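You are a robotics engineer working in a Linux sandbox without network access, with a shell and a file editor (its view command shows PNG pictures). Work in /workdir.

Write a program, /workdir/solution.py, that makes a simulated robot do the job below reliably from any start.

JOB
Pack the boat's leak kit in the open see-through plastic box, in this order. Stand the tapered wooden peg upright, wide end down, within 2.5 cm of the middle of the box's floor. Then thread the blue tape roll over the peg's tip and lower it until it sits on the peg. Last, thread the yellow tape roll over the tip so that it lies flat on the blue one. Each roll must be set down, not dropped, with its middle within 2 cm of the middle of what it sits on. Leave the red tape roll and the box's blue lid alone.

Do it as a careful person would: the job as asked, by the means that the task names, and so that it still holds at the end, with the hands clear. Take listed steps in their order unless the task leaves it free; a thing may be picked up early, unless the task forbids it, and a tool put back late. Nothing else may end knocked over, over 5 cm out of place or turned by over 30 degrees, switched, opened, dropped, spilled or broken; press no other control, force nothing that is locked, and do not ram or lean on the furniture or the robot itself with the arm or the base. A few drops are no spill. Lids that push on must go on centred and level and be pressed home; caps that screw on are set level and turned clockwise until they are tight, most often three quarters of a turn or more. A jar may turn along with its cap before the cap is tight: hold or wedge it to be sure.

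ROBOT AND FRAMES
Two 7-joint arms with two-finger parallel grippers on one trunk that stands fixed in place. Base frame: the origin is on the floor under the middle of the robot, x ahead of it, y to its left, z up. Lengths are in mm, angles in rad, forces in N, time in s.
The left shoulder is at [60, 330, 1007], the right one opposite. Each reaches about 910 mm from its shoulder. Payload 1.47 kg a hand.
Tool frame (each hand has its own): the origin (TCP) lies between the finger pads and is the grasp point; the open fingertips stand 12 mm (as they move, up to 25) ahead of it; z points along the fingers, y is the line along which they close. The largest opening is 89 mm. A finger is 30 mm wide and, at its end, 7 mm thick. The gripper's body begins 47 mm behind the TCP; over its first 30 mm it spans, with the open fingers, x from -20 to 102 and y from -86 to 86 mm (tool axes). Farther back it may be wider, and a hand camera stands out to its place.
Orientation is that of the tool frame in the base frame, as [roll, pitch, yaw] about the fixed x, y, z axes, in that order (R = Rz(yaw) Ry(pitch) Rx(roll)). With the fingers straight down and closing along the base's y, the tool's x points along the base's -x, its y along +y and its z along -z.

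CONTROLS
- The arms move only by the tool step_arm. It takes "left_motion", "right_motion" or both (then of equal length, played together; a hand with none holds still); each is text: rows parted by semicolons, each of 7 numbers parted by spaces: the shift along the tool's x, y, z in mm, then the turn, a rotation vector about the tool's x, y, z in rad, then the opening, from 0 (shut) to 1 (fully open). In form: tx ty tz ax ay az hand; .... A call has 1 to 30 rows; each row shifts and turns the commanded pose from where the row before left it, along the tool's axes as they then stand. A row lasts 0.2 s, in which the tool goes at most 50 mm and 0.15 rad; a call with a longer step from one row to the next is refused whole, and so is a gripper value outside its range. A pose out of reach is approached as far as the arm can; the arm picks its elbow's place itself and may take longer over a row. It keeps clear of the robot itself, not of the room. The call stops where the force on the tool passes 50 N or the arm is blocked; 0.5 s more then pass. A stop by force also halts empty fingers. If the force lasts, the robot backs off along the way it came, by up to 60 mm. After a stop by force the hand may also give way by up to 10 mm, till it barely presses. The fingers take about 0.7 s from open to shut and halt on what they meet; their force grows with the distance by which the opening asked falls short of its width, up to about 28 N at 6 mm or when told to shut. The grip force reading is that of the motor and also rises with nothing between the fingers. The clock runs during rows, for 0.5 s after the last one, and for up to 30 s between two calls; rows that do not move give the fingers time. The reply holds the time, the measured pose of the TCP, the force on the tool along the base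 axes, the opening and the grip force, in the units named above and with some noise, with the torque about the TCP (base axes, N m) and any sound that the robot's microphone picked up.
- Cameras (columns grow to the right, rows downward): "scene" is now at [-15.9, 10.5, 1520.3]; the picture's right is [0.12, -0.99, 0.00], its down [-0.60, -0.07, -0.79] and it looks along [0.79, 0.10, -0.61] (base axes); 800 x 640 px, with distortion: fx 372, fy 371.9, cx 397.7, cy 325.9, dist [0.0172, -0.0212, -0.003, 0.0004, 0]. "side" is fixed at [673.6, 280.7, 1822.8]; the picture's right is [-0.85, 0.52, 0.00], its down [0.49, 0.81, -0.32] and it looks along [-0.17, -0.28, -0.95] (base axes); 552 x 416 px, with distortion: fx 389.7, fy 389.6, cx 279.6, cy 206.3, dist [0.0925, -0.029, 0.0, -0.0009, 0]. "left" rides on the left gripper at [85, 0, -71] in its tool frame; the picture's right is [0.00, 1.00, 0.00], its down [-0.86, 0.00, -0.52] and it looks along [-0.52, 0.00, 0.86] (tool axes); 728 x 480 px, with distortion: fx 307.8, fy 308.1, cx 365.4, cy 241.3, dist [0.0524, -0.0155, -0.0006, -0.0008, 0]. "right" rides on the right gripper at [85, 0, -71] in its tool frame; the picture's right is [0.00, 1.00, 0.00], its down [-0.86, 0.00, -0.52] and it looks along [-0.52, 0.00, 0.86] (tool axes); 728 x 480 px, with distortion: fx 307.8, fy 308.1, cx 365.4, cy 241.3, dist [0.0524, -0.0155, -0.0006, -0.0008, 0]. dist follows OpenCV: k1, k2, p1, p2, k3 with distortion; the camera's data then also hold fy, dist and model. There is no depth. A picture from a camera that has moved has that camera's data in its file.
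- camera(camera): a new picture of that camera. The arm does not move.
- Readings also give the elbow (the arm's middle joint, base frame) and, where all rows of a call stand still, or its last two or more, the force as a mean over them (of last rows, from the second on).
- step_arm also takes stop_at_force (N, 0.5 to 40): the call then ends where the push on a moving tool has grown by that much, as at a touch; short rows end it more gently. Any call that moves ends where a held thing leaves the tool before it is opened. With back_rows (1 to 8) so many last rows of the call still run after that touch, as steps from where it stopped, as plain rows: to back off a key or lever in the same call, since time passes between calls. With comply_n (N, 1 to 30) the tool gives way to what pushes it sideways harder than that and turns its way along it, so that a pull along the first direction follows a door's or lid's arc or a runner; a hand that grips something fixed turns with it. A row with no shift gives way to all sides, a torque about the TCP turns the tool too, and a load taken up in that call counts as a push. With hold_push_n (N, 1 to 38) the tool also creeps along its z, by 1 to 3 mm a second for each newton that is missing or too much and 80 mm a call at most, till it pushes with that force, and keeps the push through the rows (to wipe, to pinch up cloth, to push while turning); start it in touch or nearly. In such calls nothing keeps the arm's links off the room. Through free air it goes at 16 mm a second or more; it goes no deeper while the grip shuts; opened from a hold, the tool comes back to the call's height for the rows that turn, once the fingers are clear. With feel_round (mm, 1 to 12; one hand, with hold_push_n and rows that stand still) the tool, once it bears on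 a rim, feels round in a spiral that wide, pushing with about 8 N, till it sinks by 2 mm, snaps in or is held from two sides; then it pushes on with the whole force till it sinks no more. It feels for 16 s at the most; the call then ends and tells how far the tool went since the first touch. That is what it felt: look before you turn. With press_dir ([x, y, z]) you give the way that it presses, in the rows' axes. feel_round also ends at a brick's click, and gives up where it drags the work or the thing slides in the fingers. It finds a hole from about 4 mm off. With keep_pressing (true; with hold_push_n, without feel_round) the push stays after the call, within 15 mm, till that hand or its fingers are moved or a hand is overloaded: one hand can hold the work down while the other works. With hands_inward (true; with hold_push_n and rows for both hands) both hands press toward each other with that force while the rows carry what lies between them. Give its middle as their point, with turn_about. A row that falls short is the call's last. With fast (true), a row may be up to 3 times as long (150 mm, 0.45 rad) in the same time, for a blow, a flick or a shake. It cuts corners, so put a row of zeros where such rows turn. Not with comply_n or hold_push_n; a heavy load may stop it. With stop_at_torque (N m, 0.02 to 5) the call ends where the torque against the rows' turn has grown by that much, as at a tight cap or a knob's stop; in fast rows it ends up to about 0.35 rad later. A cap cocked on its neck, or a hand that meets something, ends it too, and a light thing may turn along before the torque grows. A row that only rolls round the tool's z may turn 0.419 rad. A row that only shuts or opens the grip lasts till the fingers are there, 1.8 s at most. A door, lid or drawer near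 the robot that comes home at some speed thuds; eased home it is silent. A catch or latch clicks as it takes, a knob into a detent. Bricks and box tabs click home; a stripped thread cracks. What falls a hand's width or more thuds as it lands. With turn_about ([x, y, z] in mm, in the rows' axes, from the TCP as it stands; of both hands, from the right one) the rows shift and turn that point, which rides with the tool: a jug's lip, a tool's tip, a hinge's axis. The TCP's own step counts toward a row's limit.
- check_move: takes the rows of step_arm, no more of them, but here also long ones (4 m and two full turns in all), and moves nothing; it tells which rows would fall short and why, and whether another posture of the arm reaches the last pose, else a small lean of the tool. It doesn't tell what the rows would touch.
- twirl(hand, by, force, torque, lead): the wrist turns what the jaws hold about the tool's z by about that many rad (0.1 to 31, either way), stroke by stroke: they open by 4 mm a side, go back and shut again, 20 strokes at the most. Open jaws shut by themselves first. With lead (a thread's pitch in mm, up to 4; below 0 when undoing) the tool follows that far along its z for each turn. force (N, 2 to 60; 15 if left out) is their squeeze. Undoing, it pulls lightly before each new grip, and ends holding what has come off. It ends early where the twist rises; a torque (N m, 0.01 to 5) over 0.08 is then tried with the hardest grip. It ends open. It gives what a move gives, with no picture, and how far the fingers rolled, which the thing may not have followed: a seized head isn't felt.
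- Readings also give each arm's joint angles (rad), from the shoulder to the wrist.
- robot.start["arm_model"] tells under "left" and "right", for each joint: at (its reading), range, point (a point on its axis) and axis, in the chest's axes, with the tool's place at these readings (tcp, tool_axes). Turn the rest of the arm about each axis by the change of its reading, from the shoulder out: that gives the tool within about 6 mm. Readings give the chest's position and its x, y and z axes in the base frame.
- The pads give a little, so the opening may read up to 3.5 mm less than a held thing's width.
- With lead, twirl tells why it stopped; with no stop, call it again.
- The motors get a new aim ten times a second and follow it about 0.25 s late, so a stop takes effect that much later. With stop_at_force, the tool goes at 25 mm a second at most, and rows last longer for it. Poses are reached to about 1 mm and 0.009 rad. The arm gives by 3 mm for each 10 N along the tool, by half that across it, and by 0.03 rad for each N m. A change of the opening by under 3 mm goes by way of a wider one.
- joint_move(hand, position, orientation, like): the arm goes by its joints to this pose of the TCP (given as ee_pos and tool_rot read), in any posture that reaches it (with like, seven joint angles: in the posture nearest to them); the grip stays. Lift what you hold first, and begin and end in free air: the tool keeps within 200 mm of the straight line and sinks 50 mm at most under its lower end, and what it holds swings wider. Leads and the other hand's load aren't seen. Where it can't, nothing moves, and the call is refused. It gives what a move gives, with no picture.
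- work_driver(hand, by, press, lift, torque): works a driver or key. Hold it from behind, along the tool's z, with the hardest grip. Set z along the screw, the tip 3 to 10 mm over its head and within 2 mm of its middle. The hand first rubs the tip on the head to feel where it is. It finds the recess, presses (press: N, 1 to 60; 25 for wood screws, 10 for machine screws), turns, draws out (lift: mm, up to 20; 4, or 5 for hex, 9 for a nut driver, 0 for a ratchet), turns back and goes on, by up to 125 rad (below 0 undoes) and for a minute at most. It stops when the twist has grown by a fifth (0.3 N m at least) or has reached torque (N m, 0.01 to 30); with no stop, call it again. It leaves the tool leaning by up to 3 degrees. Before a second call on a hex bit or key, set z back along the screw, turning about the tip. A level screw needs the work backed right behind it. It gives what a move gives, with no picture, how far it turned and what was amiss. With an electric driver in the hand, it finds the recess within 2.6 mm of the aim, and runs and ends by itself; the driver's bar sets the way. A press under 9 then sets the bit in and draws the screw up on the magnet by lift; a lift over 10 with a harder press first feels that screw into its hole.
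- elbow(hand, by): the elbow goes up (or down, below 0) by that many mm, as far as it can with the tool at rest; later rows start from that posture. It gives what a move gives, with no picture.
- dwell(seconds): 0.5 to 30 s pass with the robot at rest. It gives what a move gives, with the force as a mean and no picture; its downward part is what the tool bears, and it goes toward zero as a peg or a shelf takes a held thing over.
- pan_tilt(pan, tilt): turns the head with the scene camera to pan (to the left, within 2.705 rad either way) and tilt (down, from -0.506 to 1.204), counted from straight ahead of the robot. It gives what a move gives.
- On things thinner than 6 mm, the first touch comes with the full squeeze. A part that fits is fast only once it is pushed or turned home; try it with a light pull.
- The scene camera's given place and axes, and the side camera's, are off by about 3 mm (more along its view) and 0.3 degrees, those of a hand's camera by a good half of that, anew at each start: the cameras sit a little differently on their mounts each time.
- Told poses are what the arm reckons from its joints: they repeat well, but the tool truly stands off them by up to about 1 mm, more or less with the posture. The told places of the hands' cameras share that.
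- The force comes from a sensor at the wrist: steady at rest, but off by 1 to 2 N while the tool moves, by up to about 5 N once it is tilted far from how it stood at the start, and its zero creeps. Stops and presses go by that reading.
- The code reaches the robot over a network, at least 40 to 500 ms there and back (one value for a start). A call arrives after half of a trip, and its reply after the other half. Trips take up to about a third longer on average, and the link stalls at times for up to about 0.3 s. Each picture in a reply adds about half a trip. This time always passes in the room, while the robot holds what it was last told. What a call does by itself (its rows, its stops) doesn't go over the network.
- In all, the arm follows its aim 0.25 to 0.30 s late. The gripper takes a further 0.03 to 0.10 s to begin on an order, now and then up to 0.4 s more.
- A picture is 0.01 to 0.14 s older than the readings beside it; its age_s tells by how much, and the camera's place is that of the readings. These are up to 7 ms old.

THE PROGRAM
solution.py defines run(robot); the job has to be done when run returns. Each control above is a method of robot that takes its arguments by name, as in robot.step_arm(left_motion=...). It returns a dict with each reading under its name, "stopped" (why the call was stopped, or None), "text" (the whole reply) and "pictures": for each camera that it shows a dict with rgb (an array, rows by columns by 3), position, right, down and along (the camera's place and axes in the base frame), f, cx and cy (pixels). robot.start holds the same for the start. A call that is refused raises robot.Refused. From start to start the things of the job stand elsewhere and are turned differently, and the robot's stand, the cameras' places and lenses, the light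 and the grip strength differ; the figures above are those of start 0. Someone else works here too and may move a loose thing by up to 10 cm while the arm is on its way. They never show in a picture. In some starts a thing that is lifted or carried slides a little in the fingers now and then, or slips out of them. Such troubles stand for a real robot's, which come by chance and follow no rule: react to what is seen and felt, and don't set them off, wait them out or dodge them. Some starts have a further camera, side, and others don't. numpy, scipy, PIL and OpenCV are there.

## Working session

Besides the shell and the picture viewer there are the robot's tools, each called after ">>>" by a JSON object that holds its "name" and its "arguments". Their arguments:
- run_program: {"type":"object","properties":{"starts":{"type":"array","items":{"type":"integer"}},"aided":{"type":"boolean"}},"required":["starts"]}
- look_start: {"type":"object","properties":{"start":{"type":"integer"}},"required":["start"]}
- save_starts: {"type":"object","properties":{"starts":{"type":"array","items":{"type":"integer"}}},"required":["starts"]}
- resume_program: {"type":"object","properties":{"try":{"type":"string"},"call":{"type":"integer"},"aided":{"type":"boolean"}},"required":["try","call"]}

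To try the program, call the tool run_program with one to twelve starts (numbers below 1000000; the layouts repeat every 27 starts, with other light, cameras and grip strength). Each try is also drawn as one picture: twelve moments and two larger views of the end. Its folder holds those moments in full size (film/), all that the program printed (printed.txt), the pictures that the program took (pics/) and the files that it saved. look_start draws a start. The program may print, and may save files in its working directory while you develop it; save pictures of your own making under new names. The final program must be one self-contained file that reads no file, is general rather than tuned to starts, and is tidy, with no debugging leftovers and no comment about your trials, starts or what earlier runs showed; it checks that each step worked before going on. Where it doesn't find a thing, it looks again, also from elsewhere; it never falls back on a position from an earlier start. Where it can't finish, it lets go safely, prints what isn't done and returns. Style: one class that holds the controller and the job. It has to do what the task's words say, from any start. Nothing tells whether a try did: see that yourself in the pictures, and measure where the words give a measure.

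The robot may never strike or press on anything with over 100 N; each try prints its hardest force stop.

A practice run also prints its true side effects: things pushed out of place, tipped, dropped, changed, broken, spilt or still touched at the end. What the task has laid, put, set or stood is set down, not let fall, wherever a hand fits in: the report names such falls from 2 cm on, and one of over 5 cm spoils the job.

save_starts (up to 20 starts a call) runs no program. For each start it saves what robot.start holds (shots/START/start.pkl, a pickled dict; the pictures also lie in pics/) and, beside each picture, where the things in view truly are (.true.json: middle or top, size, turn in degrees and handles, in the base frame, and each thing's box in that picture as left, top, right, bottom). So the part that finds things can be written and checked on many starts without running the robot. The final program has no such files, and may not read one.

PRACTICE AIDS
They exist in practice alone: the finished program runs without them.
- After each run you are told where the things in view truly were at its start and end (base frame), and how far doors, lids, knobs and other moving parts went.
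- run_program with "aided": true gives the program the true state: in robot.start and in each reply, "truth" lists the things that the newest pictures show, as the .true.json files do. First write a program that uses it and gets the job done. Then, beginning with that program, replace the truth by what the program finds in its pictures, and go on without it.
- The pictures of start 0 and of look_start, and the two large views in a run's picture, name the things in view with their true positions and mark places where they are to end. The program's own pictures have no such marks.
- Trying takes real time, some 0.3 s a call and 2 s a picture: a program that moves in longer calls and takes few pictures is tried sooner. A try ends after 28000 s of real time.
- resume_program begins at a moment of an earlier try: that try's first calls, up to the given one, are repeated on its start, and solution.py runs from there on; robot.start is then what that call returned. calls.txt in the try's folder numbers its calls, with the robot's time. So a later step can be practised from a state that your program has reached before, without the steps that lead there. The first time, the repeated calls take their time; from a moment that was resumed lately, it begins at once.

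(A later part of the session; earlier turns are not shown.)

```bash
cd /workdir && sed -n 1,420p main.py
```

```text
"""Pack the leak kit: stand the peg in the box, then thread the blue and the yellow roll over it.

All geometry is in the counter frame, which is found in the first pictures: its origin is the
counter top's front right corner, x runs toward the wall, y to the left, z up (mm).
A pose is [x, y, z, heading, tilt, roll]: with all angles zero the fingers point down and the hand
camera is on the +x side; tilt swings the fingers forward, which brings that camera above them.
"""
from types import SimpleNamespace as Record

import cv2
import numpy as np
from scipy.ndimage import map_coordinates
from scipy.optimize import minimize
from scipy.spatial.transform import Rotation

HANDS = ("left", "right")
ORDER = ("peg", "blue", "yellow")
STEPS = {"peg": "stand the peg in the middle of the box",
         "blue": "seat the blue roll on the peg",
         "yellow": "lay the yellow roll on the blue one"}
UP = np.array([0.0, 0.0, 1.0])

# The shape of the kitchen unit, as blocks (lower and upper corner).
COUNTER_HEIGHT = 910.0
COUNTER = np.array([(-2, 0, -910), (620, 2600, 0)], np.float32)
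FIXTURES = np.array([
    [(-24, 380, -500), (20, 1800, -58)],      # drawer handles
    [(18, -600, -910), (650, -1, 580)],       # tall cabinet
    [(-24, -440, -500), (20, -165, 138)],     # its handles
    [(175, 149, 0), (530, 429, 470)],         # air fryer
    [(167, 173, 150), (176, 193, 280)],       # its keys
    [(153, 171, 63), (176, 195, 87)],         # its dial
    [(115, 312, 50), (137, 334, 154)],        # its lower handle
    [(115, 312, 131), (176, 334, 154)],
    [(115, 312, 234), (176, 334, 338)],       # its upper handle
    [(290, 700, 0), (600, 2600, 260)],        # bread bin and what stands beside it
    [(280, 685, 0), (600, 1130, 7)],          # its mat
    [(590, 0, 0), (900, 2600, 1200)],         # back wall
    [(-2000, -900, -910), (650, -620, 1200)],  # side wall
], np.float32)
# Its edges between light and dark: two ends and the direction of the light side.
EDGES = np.array([
    [(19, 228, -780), (19, 228, -110), (0, 1, 0)],
    [(33, 873, -760), (33, 873, -110), (0, -1, 0)],
    [(20, -3.5, -780), (20, -3.5, -110), (0, -1, 0)],
    [(21, -4, 30), (21, -4, 140), (0, -1, 0)],
    [(17, -595, -780), (17, -595, -250), (0, 1, 0)],
    [(17, 1195, -780), (17, 1195, -110), (0, 1, 0)],
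    [(14.5, 260, -828), (14.5, 790, -828), (0, 0, 1)],
    [(14.5, -570, -828), (14.5, -30, -828), (0, 0, 1)],
    [(-1.7, 250, -31), (-1.7, 520, -31), (0, 0, -1)],
    [(-1.7, 550, -31), (-1.7, 820, -31), (0, 0, -1)],
    [(178, 427, 250), (178, 427, 370), (0, 1, 0)],
])
CORNER_EDGES = np.array([
    [(19, 227.5, -260), (19, 227.5, -110), (0, 1, 0)],
    [(21, -4, 30), (21, -4, 130), (0, -1, 0)],
    [(0, 0, -25), (0, 0, -3), (0, -1, 0)],
    [(0, 220, -31), (0, 380, -31), (0, 0, -1)],
])

# Round things: half height, radii at the foot and the top, hole, where along the axis the pads
# take them, the width there, and the opening with which the fingers pass them.
PEG = Record(half=37.5, foot=19.3, top=9.3, hole=0.0, grip=16.0, width=30.0, opening=52.0)
ROLL = Record(half=9.0, foot=27.0, top=27.0, hole=15.5, grip=0.0, width=53.0, opening=70.0)
ROUND = {"peg": PEG, "blue": ROLL, "yellow": ROLL, "red": ROLL}
# Oblong things: half height, half length and half width at the foot and at the top.
OBLONG = {"box": Record(half=34.0, foot=(85.0, 57.0), top=(94.0, 64.5)),
          "lid": Record(half=5.0, foot=(98.0, 67.0), top=(98.0, 67.0))}
BOX_FLOOR = 4.0
SEAT = 38.0                                       # height on the peg at which it fills a roll's hole
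TAPER = np.arctan2(PEG.foot - PEG.top, 2 * PEG.half)

TILTS = np.radians(np.r_[-55:81:5, 90:141:10])    # of the hand against the held thing's axis
BEST_TILT = np.radians(45.0)                      # the camera then looks down that axis
HOVER = 70.0                                      # back along the fingers before a grasp
LIFT = 20.0
LEAST_GAP = 3.0
WANTED_GAP = 25.0
TOUCH = 3.5                                       # N
NO_WAY = 1000.0                                   # cost of what can't be done
CENTRED = 16.0                                    # the peg is set anew if it is farther off the middle
NUDGES = ((0, 0, 0), (-4, 0, 0), (4, 0, 0), (0, 4, 0), (0, -4, 0))
LOOKOUTS = ((-20, 100, 0.0), (-40, 330, 0.0), (60, 580, -0.3), (60, 850, 0.0))    # x, y, heading


# ---------------------------------------------------------------- geometry

def unit(v):
    return v / np.linalg.norm(v, axis=-1, keepdims=True)


def wrap(angle):
    return (angle + np.pi) % (2 * np.pi) - np.pi


def level(angle):
    return np.array([np.cos(angle), np.sin(angle), 0.0])


def grid(*axes):
    return np.stack(np.meshgrid(*axes, indexing="ij"), -1).reshape(-1, len(axes)).astype(float)


def turn(angles):
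    """Tool axes for [heading, tilt, roll]."""
    angles = np.asarray(angles, float)
    euler = angles.reshape(-1, 3)[:, ::-1] * (1, -1, 1) + (np.pi, 0, 0)
    return Rotation.from_euler("xyz", euler).as_matrix().reshape(angles.shape[:-1] + (3, 3))


def lean(axis):
    """The shortest turn that takes the vertical to this axis."""
    hinge = np.array([-axis[1], axis[0], 0.0])
    size = np.linalg.norm(hinge)
    return Rotation.from_rotvec(hinge * np.arctan2(size, axis[2]) / max(size, 1e-9)).as_matrix()


def shifted(pose, by):
    by = np.asarray(by, float)
    return pose + np.concatenate([by, np.zeros_like(by)], -1)


def thing_at(name, centre, axis=UP):
    """The axis is that of a round thing, or the long direction of an oblong one."""
    return Record(name=name, centre=np.array(centre, float), axis=np.array(axis, float))


def fingertip(opening):
    """How far the fingertips stand ahead of the TCP; they ride on links 55 mm long."""
    return np.sqrt(55.0 ** 2 - (opening / 2 - 9) ** 2) - 30.0


def hand_balls(opening):
    """Balls [x, y, z, radius] in the tool frame: those of the fingers, and of the rest of the hand."""
    half, tip = opening / 2, fingertip(opening)
    fingers = [(x, side * (half + 4 + back / 8), tip - back, 5)
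               for side in (-1, 1) for x in (-11, 0, 11) for back in (4, 12, 21, 30)]
    swing = np.arcsin((half - 9) / 55) + 0.35
    knuckle = (35 + 48 * np.sin(swing), 48 * np.cos(swing) - 91)
    rest = [(92, 0, -82, 21), (70, 0, -101, 9), (52, 0, -111, 10), (0, -45, -165, 14),
            (-43, 0, -92, 20), (-43, 0, -113, 20), (0, 0, -70, 26)]
    rest += [(0, 0, z, 43) for z in (-160, -190, -220, -252)]
    for side in (-1, 1):
        rest += [(x, side * (half + out), tip - back, 11) for x in (-8, 8) for out, back in ((11, 44), (25, 60))]
        rest += [(0, side * knuckle[0], knuckle[1], 11), (0, side * (knuckle[0] - 15), knuckle[1] - 13, 12),
                 (0, side * 28, -70, 28), (0, side * 20, -100, 35), (0, side * 13, -130, 39)]
    return np.array(fingers), np.array(rest)


def thing_balls(thing):
    shape = ROUND[thing.name]
    angles = np.arange(10) * np.pi / 5
    if shape.hole:
        balls = [(*level(a) * (shape.foot - 8), shape.half + 1) for a in angles]
    else:
        balls = [(*level(a) * (shape.foot - 6) + UP * (6 - shape.half), 7) for a in angles]
        balls += [(0, 0, h, 15 - h * TAPER) for h in (-18, 0, 16, 29)]
    balls = np.array(balls)
    return np.c_[thing.centre + balls[:, :3] @ lean(thing.axis).T, balls[:, 3]]


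def outside(*gaps):
    """Signed distance to a solid, from the signed distances to its bounds along right-angled axes."""
    return np.sqrt(sum(np.maximum(g, 0) ** 2 for g in gaps)) + np.minimum(np.maximum.reduce(gaps), 0)


def block_distance(points, block):
    middle, half = block.mean(0), (block[1] - block[0]) / 2
    return outside(*(abs(points[..., k] - middle[k]) - half[k] for k in range(3)))


def plan_distance(points, thing):
    """Signed distance to an oblong thing's outline, seen from above."""
    length, width = OBLONG[thing.name].top
    x, y = points[..., 0] - thing.centre[0], points[..., 1] - thing.centre[1]
    along, across = x * thing.axis[0] + y * thing.axis[1], y * thing.axis[0] - x * thing.axis[1]
    return outside(abs(along) - length + 32, abs(across) - width + 32) - 32


def thing_distance(points, thing):
    if thing.name in OBLONG:
        flat = plan_distance(points, thing)
        flat = abs(flat + 3) - 3 if thing.name == "box" else flat
        return outside(flat, points[..., 2] - 2 * OBLONG[thing.name].half)
    shape = ROUND[thing.name]
    offset = points - thing.centre
    height = offset @ thing.axis
    radius = np.sqrt(np.maximum(np.einsum("...k,...k", offset, offset) - height ** 2, 0))
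    return outside(radius - np.interp(height, (-shape.half, shape.half), (shape.foot, shape.top)),
                   abs(height) - shape.half)


def tightness(gap):
    return (np.maximum(WANTED_GAP - gap, 0) / 10) ** 2


# ---------------------------------------------------------------- the arms

def forward(arm, joints):
    """TCP, tool axes, joint points and joint axes for rows of joint angles."""
    axes, shift = np.tile(np.eye(3), (len(joints), 1, 1)), np.zeros((len(joints), 3))
    points, hinges = [], []
    for point, hinge, skew, angle in zip(arm.points, arm.hinges, arm.skews, (joints - arm.at).T):
        points.append(axes @ point + shift)
        hinges.append(axes @ hinge)
        angle = angle[:, None, None]
        axes = axes @ (np.eye(3) + np.sin(angle) * skew + (1 - np.cos(angle)) * (skew @ skew))
        shift = points[-1] - axes @ point
    return axes @ arm.tcp + shift, axes @ arm.axes, np.stack(points, 1), np.stack(hinges, 1)


def follow(arm, joints, paths):
    """Play paths of poses with the least joint motion, as the arm does.

    Gives balls round the links, and a cost for awkward or unreachable postures, for each pose.
    """
    def miss(place, aim):
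        spin = aim @ axes.transpose(0, 2, 1)
        spin = (spin - spin.transpose(0, 2, 1))[:, (2, 0, 1), (1, 2, 0)] / 2
        return np.c_[place - tcp, 300 * spin]

    joints = np.tile(joints, (len(paths), 1))
    tcp, axes, points, hinges = forward(arm, joints)
    chains, costs = [], []
    for places, aims in zip(paths[..., :3].swapaxes(0, 1), turn(paths[..., 3:]).swapaxes(0, 1)):
        rates = np.concatenate([np.cross(hinges, tcp[:, None] - points), 300 * hinges], -1)
        damped = rates.transpose(0, 2, 1) @ rates + 30 * np.eye(6)
        step = (rates @ np.linalg.solve(damped, miss(places, aims)[..., None]))[..., 0]
        step /= np.maximum(1, abs(step).max(1, keepdims=True) / 0.4)
        joints = np.clip(joints + step, *arm.limits.T)
        tcp, axes, points, hinges = forward(arm, joints)
        short = np.linalg.norm(miss(places, aims), axis=1)
        slack = np.minimum(joints - arm.limits[:, 0], arm.limits[:, 1] - joints)
        sunk = np.maximum(points[:, 0, 2] + 60 - points[:, 3, 2], 0)
        costs.append(np.where(short > 6, NO_WAY + short, 0) + (sunk / 120) ** 2
                     + ((np.maximum(0.3 - slack, 0) / 0.15) ** 2).sum(1))
        chains.append(np.stack([points[:, 0], points[:, 3], points[:, 4] - 300 * arm.sense * hinges[:, 4],
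                                points[:, 4], tcp - 215 * axes[..., 2]], 1))
    shoulder, elbow, forearm, wrist, neck = np.stack(chains, 1).transpose(2, 0, 1, 3)
    balls = [((shoulder + elbow) / 2, 100), (elbow, 100), ((wrist + neck) / 2, 50)]
    balls += [(wrist + (forearm - wrist) * k, 56 + 12 * k) for k in (0, 0.15, 0.3, 0.5, 0.7, 0.9)]
    return np.stack([np.insert(at, 3, radius, -1) for at, radius in balls], -2), np.stack(costs, 1)


def carried(balls, poses):
    """Balls of the tool frame, at each of the poses."""
    at = poses[..., None, :3] + balls[:, :3] @ turn(poses[..., 3:]).swapaxes(-1, -2)
    return np.concatenate([at, np.broadcast_to(balls[:, 3:], at.shape[:-1] + (1,))], -1)


def spread(corners, count):
    """That many poses along each leg of paths given by their corners."""
    share = np.arange(1, count + 1)[:, None] / count
    legs = corners[:, :-1, None] + np.diff(corners, axis=1)[:, :, None] * share
    return legs.reshape(len(corners), -1, 6)


# ---------------------------------------------------------------- pictures

def project(view, points):
    local = (points - view.position) @ view.axes
    depth = np.maximum(local[..., 2], 1.0)
    x, y = local[..., 0] / depth, local[..., 1] / depth
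    k1, k2, p1, p2, k3 = view.dist
    r2 = np.minimum(x * x + y * y, 2.5)
    gain, cross = 1 + r2 * (k1 + r2 * (k2 + r2 * k3)), np.clip(2 * (p1 * y + p2 * x), -0.1, 0.1)
    return np.stack([x * (gain + cross) + p2 * r2, y * (gain + cross) + p1 * r2], -1) * view.focal + view.middle


def sight_lines(view, pixels):
    flat = (np.asarray(pixels, float).reshape(-1, 1, 2) - view.middle) / view.focal
    flat = cv2.undistortPoints(flat, np.eye(3), view.dist)[:, 0]
    return np.insert(flat, 2, 1, 1) @ view.axes.T


def on_plane(view, pixels, height):
    rays = sight_lines(view, pixels)
    return view.position + rays * (height - view.position[2]) / np.minimum(rays[:, 2:], -1e-3)


def sample(image, pixels):
    return map_coordinates(image, (pixels[..., 1], pixels[..., 0]), order=1, mode="nearest")


def edge_contrast(views, edges, stands, reach):
    """How well the edges show, for each guess of the present frame's x, y and turn in the true one."""
    points = np.concatenate([np.linspace(a, b, 8) for a, b, _ in edges])
    axes = Rotation.from_euler("z", stands[:, 2:]).as_matrix()
    at, light = (points - np.insert(stands[:, None, :2], 2, 0, -1)) @ axes, np.repeat(edges[:, 2], 8, 0) @ axes
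    total = 0
    for view in views:
        image = cv2.GaussianBlur(view.rgb[..., 2].astype(np.float32), (0, 0), reach / 1.5)
        pixels = project(view, at)
        across = reach * unit(project(view, at + light) - pixels + 1e-9)
        bright, dark = sample(image, pixels + across), sample(image, pixels - across)
        shown = ((pixels > 0) & (pixels < image.shape[::-1])).all(-1)
        total += (shown * np.clip((bright - dark) / np.percentile(image, 90), -0.2, 0.6)).mean(1)
    return total / len(views)


def white_balance(rgb):
    """Gains that make the light, nearly colourless parts of a picture grey."""
    pixels = cv2.blur(rgb, (5, 5))[::4, ::4].reshape(-1, 3).astype(float)
    pixels = pixels[(pixels.min(1) > 70) & (pixels.max(1) < 245)]
    tints, cast = np.log(pixels / pixels[:, 1:2]), np.zeros(3)
    for width in (0.15, 0.1, 0.06):
        pale = abs(tints - cast).max(1) < width
        if pale.sum() > 100:
            cast = np.median(tints[pale], 0)
    return np.exp(-cast)


def colour_votes(rgb):
    """For each thing, how much each pixel has its colour, from -1 to 1."""
    logs = np.log(cv2.GaussianBlur(rgb.astype(np.float32), (0, 0), 0.9) + 25)
    red, green, blue = np.moveaxis(logs, -1, 0)
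    warm, gold = red - green, green - blue
    votes = {
        "blue": [(blue - red - 0.36) / 0.08],
        "yellow": [(gold - 0.5) / 0.08, (0.35 - warm) / 0.08],
        "red": [(warm - gold - 0.33) / 0.08],
        "peg": [(gold - 0.185) / 0.035, (gold - 0.5 * warm - 0.08) / 0.03, (0.48 - gold) / 0.06,
                np.maximum(warm - 0.09, green - 5.3) / 0.03],
        "lid": [(blue - red - 0.12) / 0.05, (0.48 - blue + red) / 0.08, (blue - 4.2) / 0.15],
        "box": [(0.15 - abs(red - blue)) / 0.04, (0.1 - abs(warm)) / 0.03, (blue - 4.6) / 0.12],
    }
    return {name: np.clip(np.minimum.reduce(tests), -1, 1) for name, tests in votes.items()}


def rims(thing):
    """Points round a thing's foot and top, then round both ends of its hole if it has one."""
    angles = np.arange(40) * np.pi / 20
    circle = np.c_[np.cos(angles), np.sin(angles)]
    if thing.name in OBLONG:
        shape = OBLONG[thing.name]
        circle = np.sign(circle) * abs(circle) ** 0.35
        axes = np.array([thing.axis, (-thing.axis[1], thing.axis[0], 0), UP])
        sizes = (shape.foot, shape.top)
    else:
        shape = ROUND[thing.name]
        axes = lean(thing.axis).T
        sizes = (shape.foot, shape.top) + ((shape.hole, shape.hole) if shape.hole else ())
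    return np.array([thing.centre + (circle * size) @ axes[:2] + axes[2] * shape.half * end
                     for size, end in zip(sizes, (-1, 1, -1, 1))])


def enclosed(sums, polygon):
    """The sum of the votes in a convex polygon, from their running sums along the rows, and its area."""
    polygon = polygon.reshape(-1, 2)
    top = polygon[:, 1].argmin()
    x, y = np.concatenate([polygon[top:], polygon[:top + 1]]).T
    bottom = max(y.argmax(), 1)
    height = y[bottom] - y[0]
    rows = y[0] + height * (np.arange(64) + 0.5) / 64
    ends = np.sort([np.interp(rows, y[side], x[side]) for side in (np.s_[:bottom + 1], np.s_[:bottom - 1:-1])], 0)
    before, through = map_coordinates(sums, ([rows, rows], ends - 0.5), order=1, mode="nearest")
    return np.array([np.mean(through - before), np.mean(ends[1] - ends[0])]) * height


def overlap(view, thing, signed=True):
    """The votes within a thing's silhouette, and the silhouette's area."""
    rings = np.clip(project(view, rims(thing)), -3000, 3000).astype(np.float32)
    sums = (view.sums if signed else view.turnout)[thing.name]
    total = enclosed(sums, cv2.convexHull(rings[:2].reshape(-1, 2)))
    if len(rings) > 2:
        total -= enclosed(sums, rings[3 if (view.position - thing.centre) @ thing.axis > 0 else 2])
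    return total


def rate(view, thing):
    """A copy with how well the view bears it out.

    match is 1 for a whole, exact silhouette, shown is the share of that which can be seen,
    and purity is 1 if all of that share has the right colour.
    """
    thing = thing_at(thing.name, thing.centre, thing.axis)
    votes, thing.area = overlap(view, thing)
    cast = overlap(view, thing, signed=False)[0]
    thing.match, thing.shown = np.array([votes, cast]) / max(thing.area, 1.0)
    thing.purity = votes / max(cast, 1.0)
    return thing


def fit(view, guess, rise=False, spin=False, tip=False, trust=0.0):
    """Slide a thing till its silhouette covers its colour; it may also rise, spin or tip.

    trust holds it toward the guess.
    """
    free = np.array([True, True, rise, tip, tip, spin])
    steps = np.array([5, 5, 5, 0.15, 0.15, 0.15])
    area = max(overlap(view, guess)[1], 1.0)

    def moved(x):
        change = np.zeros(6)
        change[free] = x * steps[free]
        return thing_at(guess.name, guess.centre + change[:3], Rotation.from_rotvec(change[3:]).apply(guess.axis))

    def cost(x):
        return trust * np.sqrt(x * x + 0.01).sum() - overlap(view, moved(x))[0] / area

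    best = np.zeros(free.sum())
    for size in (1.5, 0.5):
        simplex = best + np.r_[[np.zeros(len(best))], size * np.eye(len(best))]
        best = minimize(cost, best, method="Nelder-Mead",
                        options={"initial_simplex": simplex, "xatol": 0.03, "fatol": 1e-3, "maxfev": 300}).x
    return rate(view, moved(best))


class Packer:
    """Finds the kitchen and the kit, plans clear ways for the arms and packs the box.

    A step that goes wrong raises RuntimeError; the job then looks again and takes it anew.
    """

    def __init__(self, robot):
        self.robot = robot
        self.state = robot.start
        self.gains = {camera: white_balance(shot["rgb"]) for camera, shot in robot.start["pictures"].items()}
        self.random = np.random.default_rng(0)
```

```bash
cd /workdir && sed -n 420,800p main.py
```

```text
        self.random = np.random.default_rng(0)
        self.origin, self.axes = UP * COUNTER_HEIGHT, np.eye(3)
        self.arms = {}
        self.parks = {}
        self.mounts = {camera: np.zeros(3) for camera in self.gains}
        self.opening = {hand: 89.0 for hand in HANDS}
        self.load = {hand: None for hand in HANDS}
        self.taken = {}
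        self.things = {}
        self.packed = []

    # ------------------------------------------------------------ readings

    def joints(self, hand):
        return np.array(self.state[hand + "_joint angles"])

    def as_pose(self, hand, place, axes):
        """The heading is wound as the wrist winds it: within half a turn of the arm's direction."""
        reach = place - self.arms[hand].points[0]
        ahead = np.arctan2(reach[..., 1], reach[..., 0])
        angles = (ahead + wrap(np.arctan2(axes[..., 1, 0], axes[..., 0, 0]) - ahead),
                  np.arcsin(np.clip(axes[..., 2, 0], -1, 1)), np.arctan2(-axes[..., 2, 1], -axes[..., 2, 2]))
        return np.concatenate([place, np.stack(angles, -1)], -1)

    def pose(self, hand):
        axes = Rotation.from_euler("xyz", self.state[hand + "_tool_rot"]).as_matrix()
        return self.as_pose(hand, (self.state[hand + "_ee_pos"] - self.origin) @ self.axes, self.axes.T @ axes)

    def held(self, hand):
        """Where the thing in this hand is now."""
        pose, load = self.pose(hand), self.load[hand]
        axes = turn(pose[3:])
        return thing_at(load.name, pose[:3] + axes @ load.centre, axes @ load.axis)

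    def hold(self, hand, thing):
        pose = self.pose(hand)
        axes = turn(pose[3:])
        self.load[hand] = thing_at(thing.name, (thing.centre - pose[:3]) @ axes, thing.axis @ axes)

    def own_balls(self, hand):
        pose = self.pose(hand)
        links = follow(self.arms[hand], self.joints(hand), pose[None, None])[0][0, 0]
        return np.r_[carried(np.concatenate(hand_balls(self.state[hand + "_opening"])), pose), links]

    def read_arms(self):
        chest = np.array(self.robot.start["chest position"])
        axes = np.array(self.robot.start["chest axes"]) @ self.axes
        shift = (chest - self.origin) @ self.axes
        for hand in HANDS:
            model = {key: np.array(value) for key, value in self.robot.start["arm_model"][hand].items()}
            points, hinges = model["point"] @ axes + shift, unit(model["axis"] @ axes)
            limits = model["range"] + (0.08, -0.08)
            limits[3] = 0.55, 2.95    # the elbow neither straight nor folded on the shoulder
            limits[5, 0] = -1.2       # the hand clear of the forearm
            self.arms[hand] = Record(
                at=model["at"], limits=limits, points=points, hinges=hinges,
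                skews=np.cross(np.eye(3), hinges[:, None]), sense=np.sign(hinges[4] @ (points[4] - points[3])),
                tcp=model["tcp"] @ axes + shift, axes=(model["tool_axes"] @ axes).T)

    # ------------------------------------------------------------ seeing

    def as_view(self, picture):
        axes = np.array([picture["right"], picture["down"], picture["along"]]) @ self.axes
        return Record(rgb=picture["rgb"], position=(picture["position"] - self.origin) @ self.axes, axes=axes.T,
                      focal=np.array([picture["f"], picture.get("fy", picture["f"])]),
                      middle=np.array([picture["cx"], picture["cy"]]),
                      dist=np.array(picture.get("dist", np.zeros(5)), float))

    def move_frame(self, stand):
        self.axes = self.axes @ Rotation.from_euler("z", -stand[2]).as_matrix()
        self.origin = self.origin - self.axes[:, :2] @ stand[:2]
        self.read_arms()

    def match_kitchen(self, pictures):
        """Fit the unit's edges to the pictures, and take on its frame if they are there."""
        views = [self.as_view(picture) for picture in pictures]
        stands = grid(np.arange(-850, -300, 30), np.arange(-200, 1200, 35), np.radians(np.arange(-72, 73, 4)))
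        stands = stands[np.argsort(-edge_contrast(views, EDGES, stands, 12))[:8]]
        around = grid(*[(-1, 0, 1)] * 3) * (1, 1, 0.002)
        for step, reach in np.repeat([(12, 8), (8, 6), (4, 4), (2, 3), (1, 3), (0.5, 3)], 4, 0):
            stands = np.unique((stands[:, None] + around * step).reshape(-1, 3).round(4), axis=0)
            scores = edge_contrast(views, EDGES, stands, reach)
            stands = stands[np.argsort(-scores)[:8]]
        if scores.max() < 0.12:
            return False
        self.move_frame(stands[0])
        return True

    def match_corner(self, picture):
        stands = grid(np.arange(-12, 12.5, 0.5), np.arange(-12, 12.5, 0.5), [0])
        scores = edge_contrast([self.as_view(picture)], CORNER_EDGES, stands, 1.5)
        if scores.max() > 0.2:
            self.move_frame(stands[scores.argmax()])

    def find_kitchen(self):
        cameras = ("scene",) + HANDS
        if self.match_kitchen([self.robot.start["pictures"][camera] for camera in cameras]):
            return
        for pan in (0.0, 0.7, -0.7):
            self.state = self.robot.pan_tilt(pan=pan, tilt=0.85)
            if self.match_kitchen([self.picture(camera) for camera in cameras]):
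                return
        raise RuntimeError("the counter is not in sight")

    def picture(self, camera):
        return self.robot.camera(camera=camera)["pictures"][camera]

    def look(self, camera):
        return self.read_picture(camera, self.picture(camera))

    def read_picture(self, camera, picture):
        """A view with each thing's votes; pixels where it could be hidden or mistaken abstain."""
        view = self.as_view(picture)
        view.close = camera in HANDS
        view.position += view.axes @ self.mounts[camera]
        rows, columns = view.rgb.shape[:2]
        hidden = np.zeros((rows, columns), np.uint8)
        for ball in np.concatenate([self.own_balls(hand) for hand in HANDS]):
            offset = ball[:3] - view.position
            if offset @ view.axes[:, 2] > ball[3] + 25:
                ring = ball[:3] + [level(a) * ball[3] * 1.15 for a in np.arange(12) * np.pi / 6] @ lean(unit(offset)).T
                cv2.fillConvexPoly(hidden, project(view, ring).round().astype(np.int32), 1)
        ground = on_plane(view, grid(np.arange(0.5, rows, 2), np.arange(0.5, columns, 2))[:, ::-1], 0.0)
        beyond = (ground[:, :2].min(1) < 2).reshape(rows // 2, columns // 2).astype(np.uint8)
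        beyond, hidden = cv2.resize(beyond, (columns, rows)) > 0, hidden > 0
        colours = colour_votes(view.rgb * self.gains[camera])
        view.votes, view.sums, view.turnout = {}, {}, {}
        for name, votes in colours.items():
            covered = np.maximum.reduce([colours[other] for other in (*ROUND, "box") if other != name])
            votes = np.where(cv2.dilate(covered, np.ones((5, 5))) > 0, np.maximum(votes, -0.15), votes)
            votes = np.where(hidden, 0 if name == "box" else np.maximum(votes, 0), votes)
            if name in ("box", "peg"):
                votes = np.where(beyond, np.minimum(votes, 0), votes)
            votes[[0, -1]] = 0
            view.votes[name], view.sums[name] = votes, np.cumsum(votes, 1, dtype=float)
            view.turnout[name] = np.cumsum(abs(votes), 1, dtype=float)
        return view

    def floor_at(self, point):
        box = self.things.get("box")
        return BOX_FLOOR if box and plan_distance(point, box) < 0 else 0.0

    def resting(self, name, place, heading=None):
        """A thing at rest at this place: on its foot, or, if round and given a heading, on its side."""
        place = np.array([place[0], place[1], 0.0])
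        if name in OBLONG:
            return thing_at(name, place + UP * OBLONG[name].half, level(heading))
        shape = ROUND[name]
        place[2] = self.floor_at(place)
        if heading is None:
            return thing_at(name, place + UP * shape.half)
        slope = 0.0 if shape.hole else TAPER
        return thing_at(name, place + UP * np.cos(slope) * (shape.foot + shape.top) / 2,
                        level(heading) * np.cos(slope) - UP * np.sin(slope))

    def sight_gap(self, view, thing):
        """How far the line of sight to a thing stays from the furniture; well below 0 for a reflection."""
        if not (0 < thing.centre[0] < 600 and 0 < thing.centre[1] < 1400):
            return -np.inf
        line = np.linspace(view.position, thing.centre + UP * 9, 60)
        return min(block_distance(line, block).min() for block in FIXTURES)

    def fit_patch(self, view, name, middle, size, headings):
        """Fits of a thing to a patch of its colour, one for each way to rest that is plausible."""
        fits = []
        for heading in headings:
            guess = self.resting(name, (0, 0), heading)
            guess = self.resting(name, on_plane(view, middle, guess.centre[2])[0], heading)
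            if self.sight_gap(view, guess) > -14 and 0.15 < size / max(overlap(view, guess)[1], 40) < 3:
                found = fit(view, guess, spin=heading is not None)
                found.explained = found.area * (found.match + found.shown) / 2 / size
                found.match *= min(1.0, found.area / size)
                fits += [found] if self.sight_gap(view, found) > -14 else []
        return fits

    def detect(self, view, name):
        """The best fit of a thing to the patches of its colour, or None."""
        _, _, stats, middles = cv2.connectedComponentsWithStats((view.votes[name] > 0.3).astype(np.uint8))
        fits = []
        for k in 1 + np.argsort(-stats[1:, cv2.CC_STAT_AREA])[:25]:
            patch = (view, name, middles[k], stats[k, cv2.CC_STAT_AREA])
            upright = self.fit_patch(*patch, np.radians([30, 90, 150]) if name in OBLONG else [None])
            fits += upright
            if name in ROUND and not any(found.purity > 0.65 and found.explained > 0.75 for found in upright):
                for found in self.fit_patch(*patch, np.radians(np.arange(0, 180 if ROUND[name].hole else 360, 60))):
                    found.match -= 0.08
                    fits += [found] if found.match > 0.55 else []
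        could_be_on_peg = self.packed and ORDER[len(self.packed):][:1] == (name,)
        if could_be_on_peg and rate(view, self.goal(name)).match > 0.5:
            fits.append(fit(view, self.goal(name), trust=0.02))
        return max((found for found in fits if found.match > 0.2), key=lambda found: found.match, default=None)

    def notice(self, view, names=(*OBLONG, *ROUND)):
        """Bring the places of the loose things up to date; gives the names of those that were seen."""
        busy = self.packed + [load.name for load in self.load.values() if load]
        seen = []
        for name in [name for name in names if name not in busy]:
            found = self.detect(view, name)
            if name in self.things:
                found = self.recognise(view, rate(view, self.things[name]), found)
            if found:
                self.things[name] = found
                seen.append(name)
        return seen

    def recognise(self, view, known, found):
        """Where a known thing is now, or None if this view can't tell."""
        again = fit(view, known, spin=known.axis[2] < 0.5, trust=0.002)
        if found is None or (found.match < again.match + 0.05 and np.linalg.norm(again.centre - known.centre) < 18):
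            found = again
        if found.purity < 0.65 or found.match < (0.28 if view.close else 0.55):
            return None
        moved = np.linalg.norm(found.centre - known.centre)
        if moved < 18:
            return found if view.close and found.match > min(0.5, known.match + 0.1) else known
        if known.axis[2] > 0.5 and known.purity > 0.75 and known.match > 0.35:
            return known
        gone = self.sight_gap(view, known) > 10 and known.shown > 0.25 and known.purity < found.purity - 0.15
        return found if gone or (found.match > 0.65 and moved < 130) else None

    def peer(self, hand, x, y, heading, height=210.0):
        """Bring a hand's camera to look down on the counter from about there; tells whether it could."""
        return self.travel_to_any(hand, [np.array([x, y, height, heading, tilt, 0]) for tilt in (0.9, 0.65, 0.4)])

    def get_bearings(self):
        """Find the kitchen and the things from afar, then measure the tight corner from close by."""
        self.find_kitchen()
        self.choose_parks()
        self.survey([])
        if self.peer("right", -90, 110, 0.1):
            picture = self.picture("right")
            self.match_corner(picture)
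            self.notice(self.read_picture("right", picture))

    def survey(self, wanted):
        """Look over the counter with the head, then with the hands till they have shown what is wanted."""
        def promise(lookout):
            return min((abs(self.things[name].centre[1] - lookout[1]) for name in unsure if name in self.things),
                       default=0)

        for hand in HANDS:
            self.park(hand)
        toward = self.origin + self.axes @ (120, 380, 0) - self.robot.start["pictures"]["scene"]["position"]
        self.state = self.robot.pan_tilt(pan=float(np.arctan2(toward[1], toward[0])),
                                         tilt=float(np.arctan2(-toward[2], np.hypot(*toward[:2]))))
        unsure, lookouts = set(wanted), list(LOOKOUTS)
        if unsure - set(self.notice(self.look("scene"))) and "side" in self.robot.start["pictures"]:
            self.notice(self.look("side"))
        while unsure and lookouts:
            lookout = min(lookouts, key=promise)
            lookouts.remove(lookout)
            for hand in HANDS if lookout[1] > 400 else HANDS[::-1]:
                self.park(HANDS[hand == "left"])
                if self.peer(hand, *lookout):
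                    unsure -= set(self.notice(self.look(hand)))
                    break
        if unsure - set(self.things):
            raise LookupError("not found: " + ", ".join(unsure - set(self.things)))

    def gauge_camera(self, hand, view, roll):
        """Correct a hand camera's place along its line of sight, by the size of a roll at a known height."""
        seeming = fit(view, roll, rise=True)
        if seeming.match > 0.8 and np.linalg.norm(roll.centre - seeming.centre) < 12:
            self.mounts[hand] += (roll.centre - seeming.centre) @ view.axes

    def see_load(self, hand, view):
        """Measure how the held thing sits in the fingers now."""
        name = self.load[hand].name
        found = fit(view, self.held(hand), trust=0.03 if name == "peg" else 0.002)
        slid = fit(view, found, rise=True, trust=0.03 if name == "peg" else 0.002)
        tipped = fit(view, slid, rise=True, tip=True, trust=0.01)
        if tipped.match > slid.match + 0.08:
            found = tipped
        elif abs(slid.centre[2] - found.centre[2]) > 8:
            found = slid
        if found.match > 0.4:
            self.hold(hand, found)

    def see_tip(self, view, place):
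        """Whether the tip of a peg that stands there in the box shows."""
        tip = np.append(place[:2], BOX_FLOOR + 2 * PEG.half)
        return sample(cv2.blur(view.votes["peg"], (15, 15)), project(view, tip[None]))[0] > 0

    def see_stack(self, view, names):
        """Measure where a stack of these things stands, by the topmost; tells whether that sits right."""
        top = self.goal(names[-1])
        places = [np.append(self.things[name].centre[:2], top.centre[2]) for name in (top.name, "box")]
        found = max((fit(view, thing_at(top.name, place)) for place in places), key=lambda thing: thing.match)
        if found.match < 0.5 or not self.floor_at(found.centre):
            return False
        if top.name != "peg":
            free = fit(view, found, rise=True, tip=True, trust=0.003)
            if abs(free.centre[2] - top.centre[2]) > 16 or free.axis[2] < 0.95 or not self.see_tip(view, found.centre):
                return False
        self.things["peg"] = self.resting("peg", found.centre)
        for name in names[1:]:
            self.things[name] = self.goal(name)
        return True

    def off_centre(self):
        return np.linalg.norm(self.things["peg"].centre[:2] - self.things["box"].centre[:2])

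    # ------------------------------------------------------------ planning

    def gaps(self, hand, poses, links, opening, skip=(), load=None):
        """The least distance from hand, load and arm to anything else, at each pose."""
        fingers, rest = hand_balls(opening)
        tool = np.concatenate([fingers, rest] + ([thing_balls(load)] if load else []))
        balls = np.concatenate([carried(tool, poses), links], -2).astype(np.float32)
        points, radii = balls[..., :3], balls[..., 3]
        gap = block_distance(points, COUNTER) - radii
        gap[..., :len(fingers)] *= 10     # fingertips may work close above the counter
        for block in FIXTURES:
            gap = np.minimum(gap, block_distance(points, block) - radii)
        for name, thing in self.things.items():
            if name not in skip:
                gap = np.minimum(gap, thing_distance(points, thing) - radii)
        other = self.own_balls(HANDS[hand == "left"])
        mast = np.array([(-60, 0, height) - self.origin for height in range(800, 1600, 100)]) @ self.axes
        other = np.r_[other[other[:, 3] > 20], other[:24:6] + (0, 0, 0, 25), np.insert(mast, 3, 70, 1)]
        bulky = balls[..., (radii.reshape(-1, radii.shape[-1])[0] > 20) | (np.arange(radii.shape[-1]) % 12 == 0), :]
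        apart = np.linalg.norm(bulky[..., None, :3] - other[:, :3].astype(np.float32), axis=-1)
        return np.minimum(gap.min(-1), (apart - other[:, 3] - bulky[..., 3:]).min((-1, -2)) - 20)

    def route_costs(self, hand, corners, count=16):
        poses = spread(corners, count)
        links, strain = follow(self.arms[hand], self.joints(hand), poses)
        load = self.load[hand]
        gap = self.gaps(hand, poses, links, self.opening[hand] or self.state[hand + "_opening"], load=load)
        stride = np.linalg.norm(np.diff(poses, axis=1, prepend=corners[:, :1]) * (1, 1, 1, 120, 120, 120), axis=-1)
        rate = 1 + 3 * tightness(gap) + strain
        if load:    # a load stays over the counter and no higher than it has to be
            rate += np.clip(55 - poses[..., 0], 0, 80) / 10 + poses[..., 2] / 100
        least = np.minimum(LEAST_GAP, np.cumsum(stride, 1) / 2 - 6)
        worst = np.maximum(least - gap, 0).max(1)
        return (rate * stride).sum(1) / 300 + np.where(worst > 0, NO_WAY + 20 * worst, 0) + strain.max(1)

    def route(self, hand, goal):
        """Corners of a clear way to the goal, or None; a random search that starts from detours up and back."""
        start = self.pose(hand)
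        straight = np.linspace(start, goal, 5)
        if self.route_costs(hand, straight[None])[0] < 1.5:
            return [goal]
        routes = [straight]
        for lane, height in grid((400, 55, -40, -150), (0, 70, 140, 220)):
            for early in (0.0, 0.25):
                corners = start + np.array([0, early, 0.5, 1 - early, 1])[:, None] * (goal - start)
                corners[1:4, 0] = np.minimum(corners[1:4, 0], lane)
                corners[1:4, 2] = np.maximum(corners[1:4, 2], height)
                routes.append(corners)
        routes = np.array(routes)
        costs = self.route_costs(hand, routes)
        for round_, scatter in enumerate((40, 25, 12, 90, 60, 40, 25, 12)):
            if round_ == 3 and costs.min() < NO_WAY:
                break
            tried = np.repeat(routes[np.argsort(costs)[:3]], 12, 0)
            tried[:, 1:4] += (self.random.normal(size=(36, 3, 6)) * (self.random.random((36, 3, 6)) < 0.5)
                              * scatter * np.array([1, 1, 1, 0.008, 0.004 * (self.load[hand] is None), 0]))
            routes, costs = np.r_[routes, tried], np.r_[costs, self.route_costs(hand, tried)]
        routes = routes[np.argsort(costs)[:6]]
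        costs = self.route_costs(hand, routes, 50)
        return routes[costs.argmin(), 1:] if costs.min() < NO_WAY else None

    def rise(self, thing):
        """How far a thing goes straight up from its place; in the box it has to clear the rim and the peg."""
        if self.floor_at(thing.centre):
            return BOX_FLOOR + 2 * PEG.half + 16 - rims(thing)[..., 2].min()
        return LIFT

    def holds(self, hand, thing, hover, load=None):
        """For each of TILTS, the cost and pose of the best hold on a thing at that place.

        The hand has to be free to rise and to go back by hover. With a load, only its tilt counts.
        """
        shape = ROUND[thing.name]
        tilts = np.array([np.arctan2(load.axis[0], -load.axis[2])]) if load else TILTS
        in_hand = turn(np.outer(tilts, (0, 1, 0)))
        if load:
            in_hand = lean(in_hand[0] @ load.axis).T @ in_hand
        spins = np.arctan2(thing.axis[1], thing.axis[0]) + np.radians(np.arange(0, 360, 10))
        spins = Rotation.from_euler("z", spins[:, None]).as_matrix()
```

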